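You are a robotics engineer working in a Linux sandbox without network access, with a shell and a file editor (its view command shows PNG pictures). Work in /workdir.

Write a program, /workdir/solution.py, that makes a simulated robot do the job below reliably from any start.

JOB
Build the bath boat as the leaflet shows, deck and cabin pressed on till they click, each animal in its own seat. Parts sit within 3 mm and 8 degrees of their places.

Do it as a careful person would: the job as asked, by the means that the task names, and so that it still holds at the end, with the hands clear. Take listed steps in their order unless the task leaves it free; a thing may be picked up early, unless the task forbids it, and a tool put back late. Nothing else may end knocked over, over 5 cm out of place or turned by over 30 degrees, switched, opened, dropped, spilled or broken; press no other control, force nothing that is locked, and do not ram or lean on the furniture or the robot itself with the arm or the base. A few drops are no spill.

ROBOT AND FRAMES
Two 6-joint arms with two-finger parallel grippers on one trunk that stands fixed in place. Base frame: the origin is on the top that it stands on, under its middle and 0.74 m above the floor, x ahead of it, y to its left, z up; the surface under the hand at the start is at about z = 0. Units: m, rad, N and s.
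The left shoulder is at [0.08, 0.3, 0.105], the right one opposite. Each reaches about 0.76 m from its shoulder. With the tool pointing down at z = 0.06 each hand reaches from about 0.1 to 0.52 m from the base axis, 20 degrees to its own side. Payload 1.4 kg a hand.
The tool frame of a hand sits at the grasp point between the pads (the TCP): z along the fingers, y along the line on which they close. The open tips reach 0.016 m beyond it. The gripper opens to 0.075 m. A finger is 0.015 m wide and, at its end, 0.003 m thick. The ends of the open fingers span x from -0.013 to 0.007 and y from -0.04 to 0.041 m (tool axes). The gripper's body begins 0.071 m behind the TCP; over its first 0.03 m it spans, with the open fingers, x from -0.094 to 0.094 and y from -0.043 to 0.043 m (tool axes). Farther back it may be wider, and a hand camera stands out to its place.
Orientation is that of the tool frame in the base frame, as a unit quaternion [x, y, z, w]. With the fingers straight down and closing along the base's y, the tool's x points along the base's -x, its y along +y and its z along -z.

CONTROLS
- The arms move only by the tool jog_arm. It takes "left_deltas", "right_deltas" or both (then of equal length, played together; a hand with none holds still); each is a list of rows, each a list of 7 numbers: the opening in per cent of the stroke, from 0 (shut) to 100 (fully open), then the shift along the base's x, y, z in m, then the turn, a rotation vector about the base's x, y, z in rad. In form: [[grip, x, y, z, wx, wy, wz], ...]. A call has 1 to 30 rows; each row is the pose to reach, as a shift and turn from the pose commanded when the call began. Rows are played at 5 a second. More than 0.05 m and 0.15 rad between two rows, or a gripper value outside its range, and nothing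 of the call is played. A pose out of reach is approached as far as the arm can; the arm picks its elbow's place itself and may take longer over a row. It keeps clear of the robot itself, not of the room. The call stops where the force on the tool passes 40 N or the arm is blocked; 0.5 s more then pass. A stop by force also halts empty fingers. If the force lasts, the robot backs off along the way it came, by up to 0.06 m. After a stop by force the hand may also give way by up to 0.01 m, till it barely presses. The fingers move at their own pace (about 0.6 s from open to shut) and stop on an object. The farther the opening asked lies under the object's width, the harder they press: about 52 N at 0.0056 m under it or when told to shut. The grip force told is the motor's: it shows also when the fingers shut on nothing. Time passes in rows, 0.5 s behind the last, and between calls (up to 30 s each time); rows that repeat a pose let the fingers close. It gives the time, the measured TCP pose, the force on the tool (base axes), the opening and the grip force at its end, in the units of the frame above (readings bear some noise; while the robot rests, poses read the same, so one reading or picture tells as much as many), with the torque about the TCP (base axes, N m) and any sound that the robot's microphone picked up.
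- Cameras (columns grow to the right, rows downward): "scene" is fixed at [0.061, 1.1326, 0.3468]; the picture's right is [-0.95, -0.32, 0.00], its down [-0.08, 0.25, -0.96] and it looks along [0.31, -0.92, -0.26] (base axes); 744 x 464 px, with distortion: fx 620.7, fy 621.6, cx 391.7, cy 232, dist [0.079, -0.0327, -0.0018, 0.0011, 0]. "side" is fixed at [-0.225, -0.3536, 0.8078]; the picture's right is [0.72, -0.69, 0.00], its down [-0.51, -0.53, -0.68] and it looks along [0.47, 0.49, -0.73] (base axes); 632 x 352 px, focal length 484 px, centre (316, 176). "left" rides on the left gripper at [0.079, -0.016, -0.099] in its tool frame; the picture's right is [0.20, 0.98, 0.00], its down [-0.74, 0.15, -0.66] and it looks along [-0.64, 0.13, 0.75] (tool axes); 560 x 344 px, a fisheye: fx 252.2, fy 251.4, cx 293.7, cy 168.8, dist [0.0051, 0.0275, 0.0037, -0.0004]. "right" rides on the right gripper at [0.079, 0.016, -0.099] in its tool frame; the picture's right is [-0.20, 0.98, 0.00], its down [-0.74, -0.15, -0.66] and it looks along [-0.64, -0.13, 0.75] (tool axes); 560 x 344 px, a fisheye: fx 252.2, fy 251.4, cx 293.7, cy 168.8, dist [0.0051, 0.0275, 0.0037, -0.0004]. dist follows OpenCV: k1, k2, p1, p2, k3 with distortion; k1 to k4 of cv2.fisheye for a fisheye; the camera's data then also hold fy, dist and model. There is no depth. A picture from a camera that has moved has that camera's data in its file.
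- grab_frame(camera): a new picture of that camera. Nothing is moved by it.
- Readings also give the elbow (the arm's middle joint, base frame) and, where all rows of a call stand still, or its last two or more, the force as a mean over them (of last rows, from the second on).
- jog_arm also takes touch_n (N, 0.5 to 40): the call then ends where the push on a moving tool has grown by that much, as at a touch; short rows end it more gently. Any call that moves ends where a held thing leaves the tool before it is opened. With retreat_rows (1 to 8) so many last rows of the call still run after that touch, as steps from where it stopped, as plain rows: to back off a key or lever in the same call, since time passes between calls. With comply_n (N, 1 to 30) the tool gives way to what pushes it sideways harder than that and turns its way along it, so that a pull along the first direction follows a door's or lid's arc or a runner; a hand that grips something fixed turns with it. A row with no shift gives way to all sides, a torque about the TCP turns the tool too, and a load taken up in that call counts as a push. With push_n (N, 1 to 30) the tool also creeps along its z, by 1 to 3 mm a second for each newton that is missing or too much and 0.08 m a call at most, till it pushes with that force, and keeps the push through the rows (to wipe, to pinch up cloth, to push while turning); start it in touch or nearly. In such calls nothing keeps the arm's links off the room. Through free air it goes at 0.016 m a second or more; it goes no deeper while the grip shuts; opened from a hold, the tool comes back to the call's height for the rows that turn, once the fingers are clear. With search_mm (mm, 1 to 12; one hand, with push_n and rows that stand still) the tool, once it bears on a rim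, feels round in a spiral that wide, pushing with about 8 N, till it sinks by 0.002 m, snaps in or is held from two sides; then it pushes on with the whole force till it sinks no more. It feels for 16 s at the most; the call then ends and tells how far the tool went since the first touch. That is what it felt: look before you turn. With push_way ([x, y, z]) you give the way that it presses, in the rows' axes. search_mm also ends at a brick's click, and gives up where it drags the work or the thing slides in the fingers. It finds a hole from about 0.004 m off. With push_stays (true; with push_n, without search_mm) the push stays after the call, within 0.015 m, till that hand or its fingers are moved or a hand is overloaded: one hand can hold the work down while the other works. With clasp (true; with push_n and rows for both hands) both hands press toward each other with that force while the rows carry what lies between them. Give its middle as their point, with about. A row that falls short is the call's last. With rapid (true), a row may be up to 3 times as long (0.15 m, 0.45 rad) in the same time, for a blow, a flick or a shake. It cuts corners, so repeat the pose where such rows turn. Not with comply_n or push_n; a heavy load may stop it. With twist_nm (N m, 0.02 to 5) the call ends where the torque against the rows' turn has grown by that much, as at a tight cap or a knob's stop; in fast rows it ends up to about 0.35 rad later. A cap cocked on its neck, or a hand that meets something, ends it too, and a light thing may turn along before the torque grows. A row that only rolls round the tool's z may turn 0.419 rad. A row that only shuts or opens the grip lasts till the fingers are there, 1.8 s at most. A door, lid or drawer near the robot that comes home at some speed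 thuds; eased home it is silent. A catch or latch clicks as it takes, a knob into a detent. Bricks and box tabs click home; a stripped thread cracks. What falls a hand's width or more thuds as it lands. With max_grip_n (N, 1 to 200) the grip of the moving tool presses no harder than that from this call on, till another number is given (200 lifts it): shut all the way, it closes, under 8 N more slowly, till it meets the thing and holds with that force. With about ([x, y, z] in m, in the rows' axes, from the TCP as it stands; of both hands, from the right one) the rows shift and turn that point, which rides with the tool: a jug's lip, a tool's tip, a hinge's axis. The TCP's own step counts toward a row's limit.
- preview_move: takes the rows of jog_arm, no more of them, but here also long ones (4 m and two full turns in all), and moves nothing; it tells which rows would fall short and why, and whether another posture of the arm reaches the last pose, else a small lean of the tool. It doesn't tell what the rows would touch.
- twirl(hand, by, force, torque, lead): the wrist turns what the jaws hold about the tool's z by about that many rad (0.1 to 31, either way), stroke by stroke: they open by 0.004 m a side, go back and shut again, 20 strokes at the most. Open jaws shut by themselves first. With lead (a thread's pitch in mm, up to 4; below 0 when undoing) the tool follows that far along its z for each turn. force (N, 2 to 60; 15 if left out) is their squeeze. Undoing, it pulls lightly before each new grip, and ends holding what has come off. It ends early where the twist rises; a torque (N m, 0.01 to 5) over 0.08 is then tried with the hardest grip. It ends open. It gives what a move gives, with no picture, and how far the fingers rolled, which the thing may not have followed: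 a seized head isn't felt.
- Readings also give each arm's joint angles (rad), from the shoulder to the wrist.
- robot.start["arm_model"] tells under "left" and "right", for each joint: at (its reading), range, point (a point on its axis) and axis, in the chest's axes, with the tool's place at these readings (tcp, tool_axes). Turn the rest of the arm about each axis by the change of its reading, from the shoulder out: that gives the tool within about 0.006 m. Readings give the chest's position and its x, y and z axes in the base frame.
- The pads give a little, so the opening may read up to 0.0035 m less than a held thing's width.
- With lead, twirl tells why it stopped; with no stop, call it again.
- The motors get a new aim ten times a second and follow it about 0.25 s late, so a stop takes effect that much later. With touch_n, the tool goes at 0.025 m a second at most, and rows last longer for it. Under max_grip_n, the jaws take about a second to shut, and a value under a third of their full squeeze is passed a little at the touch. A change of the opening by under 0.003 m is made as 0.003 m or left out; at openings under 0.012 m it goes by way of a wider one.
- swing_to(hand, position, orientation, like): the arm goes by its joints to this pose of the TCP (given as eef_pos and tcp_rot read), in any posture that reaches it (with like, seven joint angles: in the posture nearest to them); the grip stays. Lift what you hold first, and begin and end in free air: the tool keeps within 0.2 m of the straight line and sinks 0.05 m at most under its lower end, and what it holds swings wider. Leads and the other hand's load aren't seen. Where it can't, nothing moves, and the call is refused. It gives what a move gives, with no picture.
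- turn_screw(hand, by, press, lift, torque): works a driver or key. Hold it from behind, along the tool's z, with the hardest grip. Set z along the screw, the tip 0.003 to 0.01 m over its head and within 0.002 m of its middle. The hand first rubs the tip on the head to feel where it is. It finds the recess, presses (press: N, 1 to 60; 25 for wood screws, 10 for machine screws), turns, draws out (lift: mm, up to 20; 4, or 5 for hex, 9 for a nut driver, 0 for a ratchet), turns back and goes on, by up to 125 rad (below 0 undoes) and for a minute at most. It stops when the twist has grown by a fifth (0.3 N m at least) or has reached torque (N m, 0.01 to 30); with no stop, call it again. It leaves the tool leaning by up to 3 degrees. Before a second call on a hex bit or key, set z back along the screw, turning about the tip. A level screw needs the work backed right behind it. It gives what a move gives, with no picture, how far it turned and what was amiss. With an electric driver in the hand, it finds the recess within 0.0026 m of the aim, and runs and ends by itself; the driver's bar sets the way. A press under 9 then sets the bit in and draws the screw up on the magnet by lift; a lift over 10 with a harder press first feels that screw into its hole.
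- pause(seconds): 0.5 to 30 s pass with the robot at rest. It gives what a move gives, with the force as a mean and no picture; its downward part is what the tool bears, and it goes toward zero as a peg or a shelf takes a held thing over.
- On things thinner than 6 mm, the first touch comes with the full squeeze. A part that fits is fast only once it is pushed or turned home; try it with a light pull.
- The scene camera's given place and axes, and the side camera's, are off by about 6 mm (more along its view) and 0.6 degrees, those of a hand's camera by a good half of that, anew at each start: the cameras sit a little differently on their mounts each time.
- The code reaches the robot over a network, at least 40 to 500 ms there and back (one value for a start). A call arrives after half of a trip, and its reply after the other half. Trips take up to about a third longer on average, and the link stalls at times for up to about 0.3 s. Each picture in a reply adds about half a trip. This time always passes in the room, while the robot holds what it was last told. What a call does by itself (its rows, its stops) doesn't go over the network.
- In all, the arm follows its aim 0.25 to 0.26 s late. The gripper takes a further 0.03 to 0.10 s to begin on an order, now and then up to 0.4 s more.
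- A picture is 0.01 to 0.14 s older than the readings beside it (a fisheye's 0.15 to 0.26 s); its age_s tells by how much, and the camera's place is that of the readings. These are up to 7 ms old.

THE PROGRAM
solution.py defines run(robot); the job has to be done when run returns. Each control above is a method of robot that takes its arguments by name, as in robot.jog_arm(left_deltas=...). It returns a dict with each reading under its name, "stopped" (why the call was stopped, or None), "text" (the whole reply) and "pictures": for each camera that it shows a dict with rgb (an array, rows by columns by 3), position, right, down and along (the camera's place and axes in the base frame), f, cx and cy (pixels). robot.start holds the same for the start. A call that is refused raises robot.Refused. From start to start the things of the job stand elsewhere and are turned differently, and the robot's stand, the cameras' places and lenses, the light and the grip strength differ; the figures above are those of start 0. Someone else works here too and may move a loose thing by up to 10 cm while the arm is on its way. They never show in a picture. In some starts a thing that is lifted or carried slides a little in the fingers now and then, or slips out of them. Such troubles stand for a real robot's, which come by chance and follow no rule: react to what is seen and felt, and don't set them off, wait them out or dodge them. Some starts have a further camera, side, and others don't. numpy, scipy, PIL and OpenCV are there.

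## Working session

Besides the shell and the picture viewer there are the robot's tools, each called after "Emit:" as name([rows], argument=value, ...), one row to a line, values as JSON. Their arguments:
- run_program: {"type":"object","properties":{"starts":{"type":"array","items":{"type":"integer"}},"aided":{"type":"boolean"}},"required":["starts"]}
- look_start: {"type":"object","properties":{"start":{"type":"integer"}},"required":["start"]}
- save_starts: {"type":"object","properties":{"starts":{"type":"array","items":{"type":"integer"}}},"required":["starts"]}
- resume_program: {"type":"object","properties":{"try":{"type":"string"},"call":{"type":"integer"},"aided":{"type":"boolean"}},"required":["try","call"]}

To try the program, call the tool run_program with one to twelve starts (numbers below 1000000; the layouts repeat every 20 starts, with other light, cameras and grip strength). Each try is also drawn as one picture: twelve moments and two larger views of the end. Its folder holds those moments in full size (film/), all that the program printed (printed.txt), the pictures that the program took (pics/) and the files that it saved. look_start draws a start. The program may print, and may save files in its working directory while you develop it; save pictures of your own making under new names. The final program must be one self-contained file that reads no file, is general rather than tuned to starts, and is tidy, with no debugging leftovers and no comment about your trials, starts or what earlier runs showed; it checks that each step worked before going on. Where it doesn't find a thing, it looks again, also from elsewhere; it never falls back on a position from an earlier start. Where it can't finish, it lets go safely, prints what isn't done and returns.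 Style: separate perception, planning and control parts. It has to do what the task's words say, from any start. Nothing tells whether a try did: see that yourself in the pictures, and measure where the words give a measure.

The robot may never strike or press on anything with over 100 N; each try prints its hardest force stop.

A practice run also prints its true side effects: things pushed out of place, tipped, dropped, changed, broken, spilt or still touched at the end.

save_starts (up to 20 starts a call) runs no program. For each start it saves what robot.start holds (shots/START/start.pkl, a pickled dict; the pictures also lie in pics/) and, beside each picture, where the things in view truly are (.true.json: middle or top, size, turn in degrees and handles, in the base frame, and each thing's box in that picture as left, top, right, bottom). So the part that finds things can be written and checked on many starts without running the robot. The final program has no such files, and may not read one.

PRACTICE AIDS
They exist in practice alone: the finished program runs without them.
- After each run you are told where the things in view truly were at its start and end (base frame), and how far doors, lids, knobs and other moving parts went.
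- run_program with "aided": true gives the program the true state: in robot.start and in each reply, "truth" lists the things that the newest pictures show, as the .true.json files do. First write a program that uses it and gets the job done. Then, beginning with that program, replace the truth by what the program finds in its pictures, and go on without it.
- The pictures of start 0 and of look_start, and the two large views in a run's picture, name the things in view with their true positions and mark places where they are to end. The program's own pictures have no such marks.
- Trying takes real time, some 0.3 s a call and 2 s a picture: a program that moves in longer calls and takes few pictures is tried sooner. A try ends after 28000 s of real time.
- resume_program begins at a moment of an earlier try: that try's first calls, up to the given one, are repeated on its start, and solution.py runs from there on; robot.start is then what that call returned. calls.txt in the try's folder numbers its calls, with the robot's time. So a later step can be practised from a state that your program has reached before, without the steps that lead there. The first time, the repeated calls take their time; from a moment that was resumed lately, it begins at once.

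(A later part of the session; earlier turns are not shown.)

```bash
cd /workdir && cut -c1-220 runs/023_start74/notes.txt | sed -n 60,223p
```

```text
    #66 l t155 1.1s fits:dec5,hul4,lea5
    recovered lion [-3.4 0.8 -0.1 | -0.1 -0.0 0.4]
    #68 l t159 0.9s fits:hul3,lio6,fox5,gir5,fun6,cab6,fun4,lea7
    recovered deck [-4.7 0.6 -0.1 | -0.0 -0.1 2.1]
    #70 l t164 1.4s fits:hul3,dec4,hoo6,cab5,lio6,fun5,fox6,lif6,gir5,mas5,lea4
    #72 l t170 1.0s fits:dec4,roo5,whe4
    turn mast 3 [-0.041 -0.077 -0.002  0.    -0.001 -0.14  -0.135 -0.153 -0.181 -0.178 -0.15  -0.084]
    #74 r t173 2.2s fits:cab6,hoo6,gir4,mas6,fun6,lea3
    #76 l t180 1.0s fits:dec5,hul4,whe5,roo5,fun8
    #78 l t184 0.7s fits:dec5,hul4,roo6,fun6
    #80 r t188 1.5s fits:hul3,hoo6,mas4,lif6,fun6,roo4
    #82 l t192 0.6s fits:whe4
    #85 l t200 0.7s fits:dec5,cab7,gir8 DENIED leaflet
    #88 l t208 1.6s fits:hul3,gir4,fox5,cab6,lif5,fun6,fun6,lea4
    #90 r t214 1.2s fits:
    #92 l t220 0.8s fits:gir5,cab6,fun4 DENIED leaflet
    #94 l t224 0.9s fits:hul3,lio7,hoo6,fox5,fun7,lif4,mas5,lea7
    #97 l t231 0.7s fits:dec5,whe5
    #99 l t234 0.6s fits:whe4,dec5
    #102 r t242 1.2s fits:cab6,hoo6,mas4,fun7
    #106 r t254 0.9s fits:roo5
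    #108 l t258 0.9s fits:dec5,hul4,whe5,lio6,lea3
    #111 l t267 0.9s fits:dec6,hul4,whe5,lio7,fun6
    #114 l t275 0.5s fits:dec5,whe4,lea4
    #116 l t278 0.2s fits:lea3
    #118 l t282 0.9s fits:hul4,dec4,lio6,whe4,fun6,lea6
    #120 r t286 0.7s fits:hul3,lif6,fun6,roo4
    #122 l t290 1.5s fits:cab5,gir4,fun6
    #126 l t302 1.0s fits:roo5,whe4,bal3 NEW ballast
    == ballast wheel l w42 tilt10 r0.46 c2.2 via(0.17,-0.02)
    #131 l t320 1.1s fits:roo5,whe5 DENIED wheel,ballast
At the ballast: the wheel lies otherwise than planned for.
    mishap 
    == ballast ballast l w43 tilt11 r0.44 c7.0 via(0.12,0.13)
    recovered wheel [2.5 1.9 2.4 | 0.3 -0.3 0.4]
    #136 l t330 1.1s fits:whe4,roo4 DENIED ballast LOST ballast
At the ballast: the ballast isn't seen where it was.
    mishap 
    #141 l t340 0.6s fits:hul4,dec6,roo7,whe5,lio7,lea6
    #143 l t345 0.7s fits:roo5,whe5
    #145 r t350 1.6s fits:cab6,mas7,hoo6,fun6
    #147 l t355 0.5s fits:dec4,roo6,whe5
    #149 l t358 0.7s fits:hul4,dec5,roo6
    #151 r t362 1.4s fits:hoo7,hul4,gir5,fox5,cab6,dec3,lif5,fun6,fun6,whe4,roo4,lio8,lea4
    #153 l t366 0.6s fits:hul3,lio5,fun6,lif6,lea8
    #156 r t375 0.9s fits:hoo6,cab5,gir4,mas3,fun6
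    #158 l t379 0.9s fits:hul4,cab5,gir4,fox5,lif6,roo5,whe4,fun5,fun6,lio8,lea7
    #160 l t383 1.4s fits:cab5,gir4,fox5,fun6,lea6
    #162 l t389 0.2s fits:dec4,lea7
    #165 r t397 1.6s fits:
    #168 l t406 0.3s fits:
    #171 r t414 0.6s fits:mas7,fun8
    #173 l t417 0.4s fits:whe4
    #175 l t422 0.7s fits:lea3
    #177 r t428 2.2s fits:cab5,gir4,fun6,lea4
    #180 r t436 1.2s fits:hoo6
    #183 l t443 0.6s fits:dec5,roo5,whe4
    #186 l t452 1.0s fits:dec5,whe5,hul4,roo6,lio5,lea6
    #188 l t455 0.9s fits:dec5,hul4,whe5,roo6,lio7,lea5
    #190 l t460 0.6s fits:hul4,dec4,roo5
    #193 l t468 0.9s fits:dec5,hul4,roo6,whe4,hoo6,fun6,mas5,lif4
    #195 l t473 0.3s fits:hul4,roo5,lio6,whe5,lea6
    #198 l t479 0.6s fits:cab7 DENIED leaflet
    #200 l t482 1.0s fits:fun6,lea7
    #202 l t488 0.5s fits:hul4,dec4,roo5,whe4,lio5,lea5
    #204 r t494 0.6s fits:
    #206 l t498 0.2s fits:
    #208 l t502 0.6s fits:dec4,roo6,whe5
    #210 l t505 0.7s fits:dec5,hul4,roo6,whe4
    #212 r t509 0.4s fits:hul4,fun6,mas7,lea6
    #214 l t512 1.3s fits:hul3,dec5,hoo6,roo5,cab5,lio6,whe4,fox5,fun5,gir4,lif5,fun6
    #217 l t520 1.2s fits:hoo6,lio5,fox5,gir4,lif6,mas7,fun6
    #220 l t526 0.7s fits:hul4,dec4,roo5,lio6,whe4,lea7
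    #222 l t531 0.5s fits:dec5,hul3,roo5,whe4,fun8
    #224 l t535 0.4s fits:dec5,roo7,whe5
    #227 r t542 1.2s fits:fun6
    #229 l t547 0.3s fits:whe5,roo5
    #231 r t550 1.0s fits:cab6,hoo6,mas7,fun6,lea3
    #233 l t555 0.4s fits:dec5,roo6,whe4
    #236 l t564 0.8s fits:fox5,gir5,cab6 DENIED leaflet
    #238 l t568 0.8s fits:hul3,cab5,fox5,gir5,lio5,dec5,fun6
    #240 l t572 0.6s fits:hoo7,cab4,gir4,lif6,mas6,fun6,fox5
    #242 l t576 0.5s fits:hoo6,hul4,cab6,gir4,fox5,lif7,fun6,fun7,lea4
    #244 l t580 0.6s fits:lio6,fun5
    #246 l t583 0.2s fits:dec5,lea6
    #249 r t592 1.0s fits:hoo6,cab6,mas4,gir7,fox8
    #251 r t595 1.1s fits:cab3
    #253 r t598 1.4s fits:
    #256 l t606 0.6s fits:whe5
    #258 l t610 0.3s fits:hul6,roo5
    #261 l t617 0.6s fits:cab6,lea4
    #264 l t625 1.3s fits:hoo6,mas6,fun6
    #267 l t637 1.0s fits:cab6,mas5
    #269 r t641 1.8s fits:
    #272 l t650 0.5s fits:lea3
    #274 l t654 0.4s fits:lea3
    #277 r t661 1.0s fits:cab5,gir3,fun6,lea4
    #280 l t668 0.4s fits:dec5,lea3
At the ballast: the ballast isn't to be seen.
    mishap 
    #285 l t678 0.9s fits:dec5,hul4,whe4,lio7,fun6
    #287 r t684 0.9s fits:cab4,hoo5,gir5,fox4,mas6,fun5,lif3
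    #290 l t694 0.3s fits:hul5,fox6,lea7
    #292 r t698 1.4s fits:cab6,fun6,lea3
    #294 l t703 1.0s fits:hul4,dec5,whe5,lio6,cab6,gir5,fox6
    #297 l t710 0.8s fits:hul3,dec5,lio6,fun6
    #300 r t718 0.9s fits:hoo5,mas7
    #303 l t728 1.2s fits:hoo6,fox5,gir5,cab5,lif5,lea4
    #305 r t732 1.0s fits:hul3,hoo6,fun6,lio5,lif6
    #308 l t740 0.8s fits:whe5
    #310 l t746 0.7s fits:fun5,cab6,lea3
    #312 l t750 0.7s fits:hul3,lio6,fox5,fun6,gir7,lea6
    #315 r t758 1.2s fits:
    #317 l t764 0.3s fits:dec5,lio7,lea5
    #320 l t771 0.6s fits:dec5,whe5,hul4,roo6
    #323 r t779 0.9s fits:hul4,hoo6,mas5,fun6,dec5,lio5,lea6
    #326 l t789 2.0s fits:lio6,hoo6,gir5,fox5,cab5,lea7
    #328 l t794 0.3s fits:lea3
    #330 r t798 1.3s fits:hoo6,hul4,cab6,mas5,dec4,fun6,gir7,lif4,lio5,fun6
    #332 l t804 0.5s fits:hul4,lio5,fun4,lif6,lea8
    #334 l t810 1.2s fits:cab5,fun6 DENIED leaflet
    #336 r t815 0.8s fits:hul4,lif5,fun6,whe4,roo4
    #339 r t824 1.8s fits:cab5,gir6,fun6,lea3
    #341 l t830 1.3s fits:hul4
    #344 l t840 1.2s fits:hul4,dec5,whe5,roo5,fun6
    #347 l t848 0.8s fits:whe5
    #349 l t853 0.4s fits:lea5
    #351 l t856 0.5s fits:dec4 DENIED leaflet
    #353 r t859 0.8s fits:cab4,gir4,fun6,lea4
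    #355 l t864 0.4s fits:
    #357 l t868 0.7s fits:hul4,lio6,lea7
    #360 r t874 0.8s fits:hoo6,cab5,gir4,fox5,fun6
    #362 l t878 0.5s fits:dec5,roo7,whe5
    #365 r t886 1.0s fits:hoo6,cab5
    #367 l t892 0.7s fits:dec5,hul4,roo6,fun6,lif4
    #369 r t896 1.4s fits:hul3,cab5,dec4,gir4,fox5,lif5,lio5,fun6,fun6,lea4
    #372 l t903 0.5s fits:dec5,lea6
    #374 l t908 1.7s fits:cab6,gir5,fox5,hoo6,fun4,lea6
    #377 l t924 0.8s fits:roo5
    #379 r t928 0.4s fits:
    #382 l t938 0.3s fits:roo6,fox4,gir6
    #385 l t944 0.4s fits:
    #387 r t949 0.8s fits:cab4,gir4,fun6,lio8,lea4
    #390 l t956 1.1s fits:hul4,dec5,lio7,hoo6,fox6,gir6,fun6,cab6,lif3,mas4,lea6
    #392 l t961 0.7s fits:hul3,dec4,lio5,whe3,lea6
    #394 l t965 1.1s fits:hul4,dec4,lio6,roo4,whe4,lea7
    #396 l t970 0.8s fits:dec6,roo7,hul4,whe5,fox6,fun6,lif4
    #398 l t974 0.6s fits:hul4,dec4,roo5,whe5,lio6,lea5
    #400 l t978 1.1s fits:hul3,fox4,lif6,gir5,fun6,fun6,lea8
    #403 l t987 0.9s fits:hul3,lio6,fox5,cab6,gir5,hoo7,fun6,lif4,lea6
    #405 l t992 0.9s fits:gir5,fox5,fun5,lio7,cab6
    #407 r t997 1.4s fits:hoo6,cab4,gir4,fox4,mas5,fun6,lea4
    #409 r t1003 1.1s fits:cab6,gir5,fun6,lea3
    #412 l t1013 0.5s fits:whe5
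    #414 l t1017 0.5s fits:whe5
    #416 r t1022 0.6s fits:hul4,dec4,mas7
    #418 l t1027 0.5s fits:dec5,whe5,roo5,lea5
    #420 l t1031 0.6s fits:whe5
    #422 l t1035 0.4s fits:dec5,whe5
    #425 l t1043 0.8s fits:gir5,cab6,hoo6,fun6,lea7
At the ballast: the ballast isn't to be seen.
    mishap 
Not done: ballast, wheel, deck, hood, cabin, roof, aft funnel, fore funnel, mast, lifebuoy, lion, giraffe, fox
cpu 254.795834478 calls 430
```

```bash
cd /workdir && cut -c1-220 runs/023_start97/notes.txt | tail -70
```

```text
    overrun [-0.  3.  1. -1.  1. -2.] [ 1.  1.  1. -1.  1.  1.] [0.2 -0.3 -1.3 | -0.2 0.0 0.1]
    #358 r t712 0.2s fits:dec5,hoo7,cab5,gir5,lio6,mas8
    hover [0.9 0.5 1.7 | -0.1 -0.1 0.1] [0.2 0.2 0.2 | 0.3 0.3 0.3]
    overrun [-2.  3.  2. -1.  1.  0.] [ 1.  1.  1. -1.  1.  1.] [0.7 -0.8 -1.7 | -0.3 0.1 -0.1]
    #360 r t716 0.2s fits:dec5,hoo7,cab5,gir5,lio6,mas8
    hover [1.8 -0.1 1.4 | -0.3 -0.1 -0.1] [0.2 0.2 0.2 | 0.3 0.3 0.3]
    overrun [-3.  2. -7.  4. -0. -3.] [ 1.  1.  1. -1.  1.  1.] [1.2 0.5 1.4 | 0.1 -0.0 0.0]
    #362 r t720 0.2s fits:dec5,hoo7,cab5,gir5,lio6,mas7
    hover [1.2 2.1 4.3 | 0.2 -0.0 0.0] [0.2 0.2 0.2 | 0.3 0.2 0.3]
    #365 r t725 0.3s fits:dec5,hoo7,cab5,gir5,lio6,mas8
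    enter [-0.7 -0.8 -1.3 | -0.3 -0.2 0.1] 7.11
    #367 r t727 0.2s fits:dec5,hoo7,cab5,gir5,lio6,mas7
    overrun [ 4.  2. -6.  7.  2.  2.] [ 1.  1.  1. -1.  1.  1.] [-0.9 0.5 0.8 | -0.2 -0.0 0.1]
    #369 r t731 0.2s fits:dec5,hoo7,cab5,gir5,lio6,mas8
    hover [-0.0 0.6 4.0 | -0.2 -0.1 -0.1] [0.2 0.2 0.2 | 0.3 0.3 0.2]
    #372 r t736 0.3s fits:hoo7,dec5,cab5,gir5,lio6,mas8
    enter [-0.2 -0.2 -5.8 | -0.2 -0.1 -0.2] 4.02
    home [-0.6 -0.3 1.7 | -0.2 -0.1 -0.2] 7.73 
    press 8 [0.7 -0.8 1.0 | -0.4 -0.4 -0.2] [0.4, -0.08, 10.37] [0.05, -0.06, 0.02] 
    press 13 [0.3 -0.7 0.1 | -0.4 -0.6 -0.1] [-0.03, -0.73, 15.87] [0.02, -0.05, -0.05] 
    press 18 [2.3 -0.9 -1.5 | -0.6 -0.7 -0.3] [-0.23, -0.27, 21.54] [0.11, -0.21, 0.01] snap
    #380 r t747 0.2s fits:dec5,hoo7,cab5,gir5,lio6,mas7,roo5
    seated True [0.4 -0.0 0.4 | 0.2 -0.2 -0.2]
    == roof roof l w54 tilt20 r0.49 c1.2
    #385 l t762 0.2s fits:roo5,lif4
    overrun [ 3.  1.  9. -9. -3. -2.] [-1.  1.  1. -1.  1. -1.] [0.0 -1.8 -2.5 | -0.2 0.1 -0.3]
    #387 l t766 0.1s fits:roo5
    pick error [1.9 1.8 36.3 | 0.2 0.1 0.2]
    overrun [-1. -8.  4. -6.  1.  0.] [-1.  1.  1. -1.  1. -1.] [1.2 0.4 2.7 | 0.0 -0.6 0.0]
    #389 l t769 0.1s fits:roo4
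    pick error [2.2 1.2 2.5 | 0.4 0.4 0.4]
    overrun [ 0. -2. -7.  8.  3.  0.] [-1.  1.  1. -1.  1. -1.] [0.2 0.3 2.9 | 0.1 -0.1 0.0]
    #391 l t774 0.1s fits:roo4
    pick error [1.0 0.1 2.5 | 0.1 0.1 0.1]
    overrun [-2.  2. -1.  0. -0. -4.] [-1.  1.  1. -1.  1. -1.] [-0.0 1.1 -0.6 | 0.1 0.1 -0.1]
    #393 l t778 0.2s fits:roo4
    pick error [0.9 0.8 0.9 | 0.2 0.0 0.0]
    width 0.0529 0.0536
    #396 l t782 0.1s fits:roo3
    in hand [-1.0 -0.5 -1.1 | 0.2 -0.0 -0.0]
    #398 l t786 0.4s fits:roo4,dec6,cab6,hoo7,gir3,fox5,mas7,fun6,lif4,fun6,lea5
    overrun [-2.  0. -2. -5.  1. -6.] [-1.  1.  1. -1.  1. -1.] [1.4 -1.3 0.8 | -0.3 -0.2 -0.2]
    #400 l t790 0.5s fits:roo4,hoo8,dec7,cab6,gir4,lio8,fox5,mas7,fun5,lif4,lea4
    overrun [-0. -2.  1.  1. -0. -0.] [-1.  1.  1. -1.  1. -1.] [-0.2 0.5 0.1 | 0.0 0.0 0.0]
    #402 l t794 0.3s fits:hoo8,cab6,dec7,roo4,gir4,lio7,fox5,mas7,fun6,lif4
    hover [-0.2 0.7 2.7 | 0.0 -0.3 0.0] [0.3 0.2 0.3 | 0.4 0.3 0.4]
    #405 l t799 0.4s fits:hoo8,dec7,cab7,roo4,gir4,lio6,fox5,mas7,fun6,lif4,fun6
    enter [0.6 -0.1 -5.1 | 0.1 -0.2 0.0] 1.54
    home [0.6 -0.3 1.1 | 0.0 -0.2 0.0] 6.74 
    #410 l t805 0.7s fits:hoo8,roo4,dec6,cab7,gir4,lio8,fox5,mas7,fun6,lif4,lea5
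    seated True [0.3 -0.2 1.4 | 0.3 0.0 -0.1]
    == aft funnel None None
    #412 r t812 0.2s fits:fox4,fun6,fun4,lea6
At the aft funnel: no grasp is in reach.
    mishap 
    == aft funnel None None
    recovered fore funnel [-0.1 0.3 0.2 | -0.0 0.0 -7.7]
    #416 r t823 0.3s fits:fox5,fun4,fun4 DENIED leaflet
At the aft funnel: no grasp is in reach.
    mishap 
    == aft funnel None None
    #421 l t837 0.5s fits:roo5,hoo5,gir5,lio6,fun5,fun5
At the aft funnel: no grasp is in reach.
    mishap 
    == aft funnel None None
    #425 r t847 0.3s fits:dec5,fox5,fun5,fun5,mas7,lea5
At the aft funnel: no grasp is in reach.
    mishap 
Not done: aft funnel, fore funnel, mast, lifebuoy, lion, giraffe, fox
cpu 175.571080619 calls 433
```

```bash
cd /workdir && cut -c1-260 runs/023_start74/notes.txt | sed -n 1,60p
```

```text
    #0 s t0 5.2s fits:lea4
    #0 s t0 2.6s fits:
    #0 r t0 2.7s fits:cab6,fun6 NEW aft funnel,cabin
    #0 l t0 2.2s fits:cab5,fun5,lea6,dec4,fox4,lio6,gir5,bal6 NEW lion,giraffe,fox,ballast,deck
    turn fox 3 [-0.143 -0.1   -0.073  0.    -0.    -0.022 -0.098 -0.105 -0.147 -0.188 -0.185 -0.209]
    #2 l t19 2.5s fits:fox6,gir4,cab8,fun7,lea7,hul4,hoo5,lif6,fun5 NEW hood,lifebuoy,fore funnel,hull
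    #4 l t27 1.3s fits:dec4,roo6,whe4 NEW wheel,roof
    #6 r t32 2.5s fits:mas7 NEW mast
    berth 29.4 419 [19.4 19.6 20.9]
    == hull hull l w24 tilt0 r0.26 c0.2 via(0.32,0.33)
    #9 l t51 1.5s fits:hul3,lio6,fun6,bal6
    overrun [-9. -0. -1. -0. -2. -9.] [ 1.  1.  1. -1.  1.  1.] [0.6 1.8 0.5 | -0.1 -0.1 -0.0]
    #11 l t55 1.1s fits:lio6,fun6,bal5 DENIED hull
At the hull: the hull isn't seen where it was.
    mishap 
    berth 29.8 420 [19.7 19.9 21.2]
    == hull hull l w24 tilt10 r0.26 c0.3 via(0.32,0.33)
    #17 l t71 0.7s fits:hul4,lio6,bal5,fun6,lea6
    overrun [ 3.  0. -4. -1.  0.  1.] [-1.  1.  1. -1.  1. -1.] [1.3 -1.5 0.7 | -0.1 -0.3 -0.1]
    #19 l t75 0.2s fits:hul3,lio6,bal5,fun6,lea7
    pick error [2.0 2.2 21.0 | 0.5 0.2 0.4]
    overrun [ 1. -3.  2.  1.  2. -0.] [-1.  1.  1. -1.  1. -1.] [-0.7 0.2 0.4 | 0.1 -0.0 -0.1]
    #21 l t78 0.1s fits:hul3,lio6,fun6,bal6
    pick error [0.2 1.1 0.4 | 0.0 0.1 0.1]
    width 0.0242 0.0245
    #24 l t81 0.3s fits:hul3,lio6,bal5,fun6,lea7
    in hand [-1.3 -0.1 0.4 | 0.4 0.2 -0.3]
    #26 l t83 0.2s fits:hul3,lio7,bal5,lea6
    overrun [-4. -7.  7. -0. -9. -4.] [-1.  1.  1. -1.  1. -1.] [-2.0 -0.0 -0.8 | -0.5 0.2 -0.0]
    put [-0.1 -0.7 -0.7 | 0.1 0.2 -0.2] 4.36
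    #33 l t94 0.3s fits:hul3,lio6,bal5,lea6
    == ballast ballast l w17 tilt10 r0.39 c0.5
    #37 l t106 0.3s fits:hul3,dec4,bal5,lio6,whe4,fun7
    overrun [ 1. -0. -3. -1.  6.  4.] [-1.  1.  1. -1.  1. -1.] [1.4 0.2 0.8 | 0.3 -0.4 0.2]
    #39 l t109 0.2s fits:hul3,bal5,dec4,lio6,whe4,fun7,lea3
    pick error [1.9 2.1 22.4 | 0.2 0.6 0.3]
    overrun [ 1.  0. -6.  5.  3.  4.] [-1.  1.  1. -1.  1. -1.] [0.6 0.0 1.3 | 0.1 -0.1 0.2]
    #41 l t112 0.3s fits:hul4,bal5,lio5,dec4,whe4,lea4
    pick error [0.4 0.8 1.6 | 0.1 0.1 0.3]
    width 0.0169 0.017
    #44 l t116 0.2s fits:hul3,bal5,lio6,dec4,whe4,fun7,lea3
    in hand [0.0 -0.1 1.2 | 0.1 -0.3 0.2]
At the ballast: the ballast has slipped out.
    mishap 
    #49 l t124 0.7s fits:hul4,dec5,whe5,fox7
    #51 l t128 1.0s fits:hul4,dec4,roo5,lio6,whe4,lea7,bal6 NEW ballast
    == ballast ballast l w43 tilt0 r0.34 c0.6
    #54 l t136 0.7s fits:hul4,lio6,bal5,hoo6,fox6,lif5,lea6
    overrun [-1. -1.  6. -5.  6.  2.] [-1.  1.  1. -1.  1. -1.] [-0.4 1.3 -0.9 | 0.4 -0.1 0.1]
    #56 l t139 0.5s fits:hul4,lio6,bal6,hoo6,fox6,lif5,lea7
    pick error [0.4 1.4 17.0 | 0.3 0.0 0.3]
    overrun [-0. -1. -4.  0.  4. -6.] [-1.  1.  1. -1.  1. -1.] [1.5 0.5 1.3 | 0.1 -0.3 -0.3]
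    #58 l t143 0.4s fits:hul4,lio6,bal5,hoo6,fox6,lif5,lea7
    pick error [1.1 1.4 1.5 | 0.4 0.2 0.5]
    width 0.0433 0.0432
    #61 l t146 0.4s fits:hul4,bal5,lio6,hoo6,fox6,lif5,lea7
    in hand [-0.0 -1.1 0.9 | 0.2 -0.2 -0.2]
At the ballast: the ballast has slipped out.
    mishap 
    #66 l t155 1.1s fits:dec5,hul4,lea5
```

```bash
cd /workdir && cat src/60_job.py src/52_skills.py
```

```text
# ======================================================================================
# The job
# ======================================================================================


class Builder:
    """Goes through the leaflet's steps, and takes up again whatever goes wrong."""

    PATIENCE = 12  # how many setbacks one step may have

    def __init__(self, robot):
        self.worker = Worker(robot)
        self.world, self.driver = self.worker.world, self.worker.driver
        self.hull = self.world.parts["hull"]
        self.done, self.cleared = set(), set()
        self.setbacks = dict.fromkeys(self.world.parts.values(), 0)
        self.hop = None

    @property
    def undone(self):
        return [part for part in self.world.parts.values() if part not in self.done]

    def build(self):
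        while self.undone and self.setbacks[self.undone[0]] < self.PATIENCE:
            part, self.hop = self.undone[0], None
            try:
                self._advance(part)
                self._inspect()
            except MISHAPS as mishap:
                print(f"At the {part.name}: {mishap}.")
                note("mishap", "" if isinstance(mishap, Setback) else __import__("traceback").format_exc())
                self.setbacks[part] += getattr(mishap, "gravity", 1)
                self._recover()
        for arm in self.world.arms.values():
            self._wind_up(arm)

    def _advance(self, part):
        """Make one hop that serves a step."""
        if part is self.hull:
            self.worker.survey(self.world.parts.values())
        self._find([self.hull] + [part] * (not part.seated))
        if part.seated:
            return self._verify(part)
        self.hop = hop = self._choose(part)
        note("==", part.name, hop and hop.part.name, hop and hop_text(self.world, hop.part, hop))
        if hop is None and part is self.hull and not part.held:
            return self.done.add(part)
        if hop is None:
            self.worker.examine([part])
            raise Setback("no grasp is in reach", 3)
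        if not hop.part.held:
            self.worker.pick(hop)
        if hop.site is None:
            Seating(self.worker, hop).carry_out()
            return self._verify(part, self.worker.look(hop.arm))
        self.worker.put_down(hop)
        self.setbacks[part] += 0.5
        if part is self.hull:
            self.done.add(part)
        elif hop.part is not part:
            self.cleared.add(hop.part)

    def _choose(self, part):
        """The hop for a step: with its own part, or with one that is, or will be, in the way."""
        world = self.world
        if part is self.hull:
            return plan_berth(world, part)
        others = [other for other in self.undone if other is not part]
        for other in others:
            if other.held:
                return plan_clearing(world, other)
        if part.held:
            return plan_hop(world, part)
        movable = [other for other in others if other.loose and other not in self.cleared]
        hops = itertools.chain((plan_clearing(world, other) for other in movable if boxed_in(world, other)),
                               (plan_hop(world, part) for _ in [0]),
                               (plan_clearing(world, other) for other in hindrances(world, part) if other in movable))
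        return next(filter(None, hops), None)

    def _find(self, parts):
        for _ in range(2):
            self.worker.survey(parts)
            lost = [part for part in parts if not part.found]
            if not lost:
                return
            for part in lost:
                part.may_lie = True
            self.worker.scout.renew()
        raise Setback(f"the {lost[0].name} isn't to be seen", 6)

    def _verify(self, part, look=None):
        """See that a part that has been let go sits as it should; a figure, from two sides."""
        figure = part.design.figure
        for attempt in range(4):
            seen = look is not None and part in look.fits
            note("seated", seen, show6(seat_error(self.world, part)))
            if seen and sits_well(self.world, part) and attempt >= figure:
                axes = lever(seat_of(self.world, part)[:3, :3].T, np.zeros(3))[:5]
                part.constrain(part.parent, axes, -seat_error(self.world, part)[:5], [0.7 * MM] * 3 + [0.7 * DEG] * 2)
                return self.done.add(part)
            if attempt < 3:
                part.loosen(spread(0.5, (1, 1, 4)) if seen and attempt < figure else spread(1.5, 3))
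                look = self.worker.examine([part])
        self._undo(part, seen)
        raise Setback(f"the {part.name} doesn't sit right", 0)

    def _inspect(self):
        """Look again at parts that pictures have spoken against, and at all of them in the end."""
        suspects = [part for part in self.world.parts.values() if part in self.done and part.seated
                    and part.parent is not self.hull and not part.design.clicks
                    and (part.denials > 1 or not self.undone)]
        for part in suspects:
            part.loosen(spread(1, 2))
            part.denials = min(part.denials, 1)
        for _ in range(3 * bool(suspects)):
            self.worker.examine(suspects)
        for part in suspects:
            note("inspect", part.name, part.denials, show6(seat_error(self.world, part)))
            if part in self.done and (part.denials > 2 or not sits_well(self.world, part)):
                print(f"The {part.name} has left its seat.")
                self._undo(part, seen=part.denials <= 2)

    def _undo(self, part, seen):
        """Take a part, and all on it, for loose again."""
        for other in self.world.parts.values():
            if other.parent is part:
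                self._undo(other, seen)
        self.done.discard(part)
        self.setbacks[part] += 2
        part.hand_to(None, 0)
        if not seen:
            part.lose()
            self.worker.scout.renew(part.frame[:3, 3])

    def _recover(self):
        """Bring the hands into the open, with what they still hold."""
        if self.hop is not None:
            grasps = grasps_of(self.hop.part.design)
            self.hop.part.dislike += 0.4 * np.exp(-grasps.gaps_from(grasps.tools[self.hop.pick]) / 0.4)
        for arm in self.world.arms.values():
            with contextlib.suppress(*MISHAPS):
                self.driver.relax(arm)
            if arm.held and arm.width < arm.grip - 3 * MM:
                arm.held.lose()
                arm.held = None
                self.worker.scout.renew(arm.frame[:3, 3])
            with contextlib.suppress(*MISHAPS):
                self.worker.withdraw(arm)
        if self.hull.touched:
            self.hull.lay(2, 2)

    def _wind_up(self, arm):
        """Put down what a hand still holds, at worst where it came from, and take the hand away."""
        for attempt in range(3):
            try:
                if part := arm.held:
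                    hop = plan_clearing(self.world, part) if attempt < 2 else None
                    self.worker.put_down(hop or Hop(part, arm, 0, 0, part.taken_from, 0))
                return self.worker.park(arm, self.world.other(arm).links)
            except MISHAPS:
                self._recover()


def run(robot):
    builder = Builder(robot)
    builder.build()
    print("Not done: " + ", ".join(part.name for part in builder.undone) if builder.undone else "The boat is built.")
# ======================================================================================
# Control: looking, picking and placing
# ======================================================================================


class Worker:
    """The skills of the two hands, each checked by their cameras."""

    def __init__(self, robot):
        self.world = World(robot.start)
        self.driver, self.scout = Driver(robot, self.world), Scout(self.world)
        for name, picture in sorted(robot.start["pictures"].items(), key=lambda item: item[0] in SIDES):
            self.scout.take_in(self.world.observe(name, picture))

    def look(self, arm):
        look = self.driver.look(arm.side)
        self.scout.take_in(look)
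        return look

    def sight(self, arm, thing, surely=False):
        """Look, and tell whether some of a thing is seen. That it is gone is a setback."""
        seen = any(other.root is thing.root for other in self.look(arm).fits)
        if not thing.root.found or surely and not seen:
            self.scout.renew(thing.frame[:3, 3])
            raise Setback(f"the {thing.name} isn't seen where it was")
        return seen

    def visit(self, views):
        """Take a picture from the best of the views that can be got to."""
        for _, arm, joints in views[:6]:
            if self.driver.travel(arm, joints, SAFE_HEIGHT):
                return self.look(arm)
        return None

    def survey(self, wanted, most=30):
        """Look over the table until the wanted parts are found or nothing is left to see."""
        for _ in range(most):
            if all(part.found for part in wanted):
                return
            views = self.scout.next_views()
            if not views or views[0][0] < 4 or self.visit(views) is None:
                return

    def examine(self, parts):
        """Take a picture of some parts from a new side."""
        points = np.array([carry(part.frame, part.mesh.middle) for part in parts])
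        return self.visit(self.scout.views_of(points, np.ones(len(points))))

    def park(self, arm, other_links):
        """Fold an arm where it leaves room for the other one."""
        for joints in waiting_postures(self.world, arm, other_links)[:40:5]:
            if self.driver.travel(arm, joints, SAFE_HEIGHT):
                return

    def make_way(self, arm, other_links):
        room = Room(self.world, arm, arm.width, without=self.world.things)
        room.avoid(other_links)
        if np.min(arm.sign * arm.links[3:, 1, 3]) < 0.2 or room.clearance(arm.joints[None])[0] < 0.02:
            self.park(arm, other_links)

    def reach(self, arm, tool, floor):
        goal = arm.joints_for(tool)
        if np.isnan(goal).any():
            raise Setback("a pose is out of reach")
        self.make_way(self.world.other(arm), arm.links_at(goal))
        if not self.driver.travel(arm, goal, floor):
            raise Setback(f"the {arm.side} arm finds no way")

    def withdraw(self, arm):
        """Get some room: lift a load straight up, or draw empty fingers back."""
        way = UP if arm.held else -arm.frame[:3, 2]
        distance = Room.as_it_is(self.world, arm).way_out(arm.frame, way, LIFT)
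        if distance > 0:
            self.driver.glide(arm, shift(*way * distance) @ arm.frame)

    def pick(self, hop):
        part, arm, driver, grasps = hop.part, hop.arm, self.driver, grasps_of(hop.part.design)
        depth, width, planned = grasps.depths[hop.pick], grasps.widths[hop.pick], part.frame

        def tool(back=0.0):
            return backed(part.frame @ grasps.tools[hop.pick], back)

        driver.set_fingers(arm, width + PICK_SLACK)
        self.reach(arm, tool(depth + 2 * STANDOFF), TALLEST_PART + 0.01)
        self.sight(arm, part)
        for back in (depth + STANDOFF, 0, 0, 0):
            moved = difference(part.frame, planned)
            if norm(moved[:3]) > 0.02 or norm(moved[3:]) > 0.35:
                raise Setback(f"the {part.name} lies otherwise than planned for")
            driver.approach(arm, tool(max(back, depth) + STANDOFF), tool(back), max(depth + 3 * MM - back, 0))
            self.sight(arm, part, surely=back > 0)
            error = np.abs(difference(tool(), arm.frame).reshape(2, 3) @ arm.frame[:3, :3])
            note("pick error", show6(error.ravel()))
            if np.all(error < [(2 * MM, 2.5 * MM, 1.7 * MM), (3 * DEG,) * 3]):
                break
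        if norm(error[0]) > 4 * MM:
            raise Setback(f"the fingers don't get to the {part.name}")
        driver.set_fingers(arm, 0)
        note("width", arm.width, width)
        if not -4.5 * MM < arm.width - width < 2 * MM:
            part.loosen(part.play(5, 10))
            driver.set_fingers(arm, width + PICK_SLACK)
            raise Setback(f"the fingers missed the {part.name}")
        self.world.table.known = np.r_[self.world.table.known, part.footprint]
        self._take_hold(arm, part, grasps.pinch_of(hop.pick), grasps.tools[hop.pick])
        self.withdraw(arm)
        self.look(arm)
        note("in hand", show6(difference(invert(part.local), grasps.tools[hop.pick])))

    @staticmethod
    def _take_hold(arm, part, pinch, grasp):
        """Let a part ride on a hand whose pads have centred it and squared its faces."""
        point, closing = carry(part.frame, np.array(pinch.at) * MM), arm.frame[:3, 1]
        about_point = lever(arm.frame[:3, :3], part.frame[:3, 3] - point)
        part.loosen(about_point @ spread((0.4, 3, 0.3), (1.5, 0.7, 3)) @ about_point.T)
        part.taken_from = part.frame
        part.hand_to(arm, 0)
        part.touched, arm.held, arm.grip = False, part, arm.width
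        skew = np.cross(part.frame[:3, :3] @ grasp[:3, 1], closing)
        axes = [unit(np.cross(part.frame[:3, 2], closing))] + [part.frame[:3, 2]] * (pinch.ways != ANY_WAY)
        part.constrain(arm, np.array([np.r_[closing, np.cross(point - part.frame[:3, 3], closing)]]
                                     + [np.r_[0, 0, 0, axis] for axis in axes]),
                       np.r_[closing @ (arm.frame[:3, 3] - point), np.array(axes) @ skew],
                       [0.3 * MM] + [1.2 * DEG] * len(axes))

    def let_go(self, arm, parent):
        """Open as widely as there is room, and draw back."""
        part, arm.held = arm.held, None
        part.hand_to(parent, spread((0.6, 0.6, 1.2), 1.5))
        for slack in (PICK_SLACK, 0.008, RELEASE_SLACK):
            width = np.clip(arm.grip + slack + 1 * MM, 0.013, STROKE)
            if Room(self.world, arm, width, without=[part]).clearance(arm.joints[None])[0] > 2.5 * MM:
                break
        self.driver.set_fingers(arm, width)
        self.withdraw(arm)

    def put_down(self, hop):
        part, arm, driver, grasps = hop.part, hop.arm, self.driver, grasps_of(hop.part.design)
        site = hop.site @ grasps.tools[hop.place] @ invert(grasps.tools[hop.pick])

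        def tool(height):
            return raised(site, height) @ invert(part.local)

        self.reach(arm, tool(2 * LIFT), 0)
        self.look(arm)
        driver.approach(arm, tool(2 * LIFT), tool(LIFT))
        driver.approach(arm, tool(LIFT), tool(0), learn=False)
        for height in np.array([-2.5, -5, -7.5, -10]) * MM:
            driver.carry_on(arm, tool(height + 2.5 * MM), tool(height))
            note("put", show6(difference(part.frame, site)), driver.push_on(arm))
            if part.frame[2, 3] - site[2, 3] > height + 1.5 * MM:
                break
        else:
            raise Setback(f"nothing bears the {part.name}")
        driver.relax(arm)
        self.let_go(arm, None)
        if part.upright:
            part.lay(1, 2)
        else:
            part.loosen(spread(2, 4))
        self.sight(arm, part)


class Seating:
    """Gets a held part into its seat: lines it up by sight, and tries again where it meets a rim."""

    TRIES = 10

    def __init__(self, worker, hop):
        part = hop.part
        self.worker, self.world, self.driver = worker, worker.world, worker.driver
        self.part, self.arm, self.entry = part, hop.arm, part.design.entry * MM
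        self.base = self.world.parts[part.design.base]
        self.boat, tools = self.base.root, grasps_of(part.design).tools
        self.turn = tools[hop.place] @ invert(tools[hop.pick])
        self.aside = np.zeros(2)  # a deliberate offset, to feel for the way in
        self.clear = self.entry + max(Room.as_it_is(self.world, self.arm).way_out(self.tool(self.entry), UP, 6 * MM), 6 * MM)

    def tool(self, height):
        """The tool pose at which the part is that high over its seat."""
        return seat_of(self.world, self.part) @ shift(*self.aside, height) @ self.turn @ invert(self.part.local)

    def offset(self):
        return difference(invert(seat_of(self.world, self.part)) @ self.part.frame, shift(*self.aside) @ self.turn)

    def carry_out(self):
        worker, arm, planned = self.worker, self.arm, self.boat.frame
        self._find_boat()
        if norm(difference(self.boat.frame, planned) * [1, 1, 1, 0.1, 0.1, 0.1]) > 0.02:
            raise Setback("the boat has moved")
        self.driver.approach(arm, self.tool(self.clear + LIFT), self.tool(self.clear))
        for attempt in range(self.TRIES):
            self.aside = max(attempt - 2, 0) ** 0.5 * 0.6 * MM * rot_z(2.4 * attempt)[:2, 0]
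            self._line_up()
            if self._enter() and self._go_home():
                return self._leave()
            worker.withdraw(arm)
            self.boat.lay(0.5, 0.5)
            if attempt % 4 == 1:
                worker.examine([self.part])
        raise Setback(f"the {self.part.name} doesn't go in")

    def _find_boat(self):
        """Come over the seat with the boat seen anew, from the side if the load hides it."""
        over = self.tool(self.clear + LIFT)
        self.worker.reach(self.arm, over, 0)
        if self.worker.sight(self.arm, self.boat):
            return
        for side in BOTH:
            joints = self.arm.joints_for(shift(*self.boat.frame[:3, :3] @ (0, 0.05 * side, 0.02)) @ over)
            if self.driver.travel(self.arm, joints, 0) and self.worker.sight(self.arm, self.boat):
                return self.worker.reach(self.arm, self.tool(self.clear + LIFT), 0)
        self.worker.sight(self.arm, self.boat, surely=True)

    def _approach(self, height, learn):
        self.driver.approach(self.arm, self.tool(self.clear + LIFT), self.tool(height), self.clear - height, learn)

    def _line_up(self):
        self.worker.sight(self.arm, self.boat)
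        for _ in range(4):
            self._approach(self.entry + 3 * MM, learn=True)
            self.worker.sight(self.arm, self.boat)
            note("hover", show6(self.offset() - np.eye(6)[2] * self.entry), show6(np.sqrt(np.diag(self.world.belief.doubt(self.part.jacobian_against(self.base))))))
            if norm(self.offset()[:2]) < 0.9 * MM and norm(self.offset()[3:]) < 1.2 * DEG:
                return

    def _enter(self):
        """Lower the part a little way in, and tell whether it went."""
        self.boat.touched, self.driver.heard = True, ""
        self._approach(self.entry - 1 * MM, learn=False)
        self.driver.carry_on(self.arm, self.tool(self.entry - 1 * MM), self.tool(self.entry - 5 * MM))
        self.worker.sight(self.arm, self.boat)
        note("enter", show6(self.offset() - np.eye(6)[2] * self.entry), self.driver.push_on(self.arm))
        sunk = self.entry - self.offset()[2]
        return sunk > (1.3 if self.entry < 6 * MM else 2.2) * MM and norm(self.offset()[:2]) < 4 * MM

    def _go_home(self):
        """Lower the part to its seat; press one that has a catch until it is heard to click."""
        self.driver.carry_on(self.arm, self.tool(self.entry - 5 * MM), self.tool(-2 * MM))
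        note("home", show6(self.offset()), self.driver.push_on(self.arm), self.driver.heard)
        if not self.part.design.clicks:
            return True
        for force in (8, 13, 18, 23, 28, 32):
            self.driver.press(self.arm, carry(self.arm.frame, (0, 0, FINGER_TIP - 2 * MM)), force)
            note("press", force, show6(self.offset()), self.driver.reply[self.arm.side + "_mean force"], self.driver.reply[self.arm.side + "_wrist_torque"], self.driver.heard)
            if any(sound in self.driver.heard for sound in ("snap", "click")):
                return True
        self.driver.relax(self.arm)
        return False

    def _leave(self):
        self.driver.relax(self.arm)
        dragged = norm(self.offset()[:2]) / MM
        self.boat.lay(dragged / 2, dragged / 2)
        if self.part.design.turns != ROUND:
            self.part.rename_turn(invert(self.turn))
        self.worker.let_go(self.arm, self.base)
        self.boat.lay(0.7, 0.5)
```

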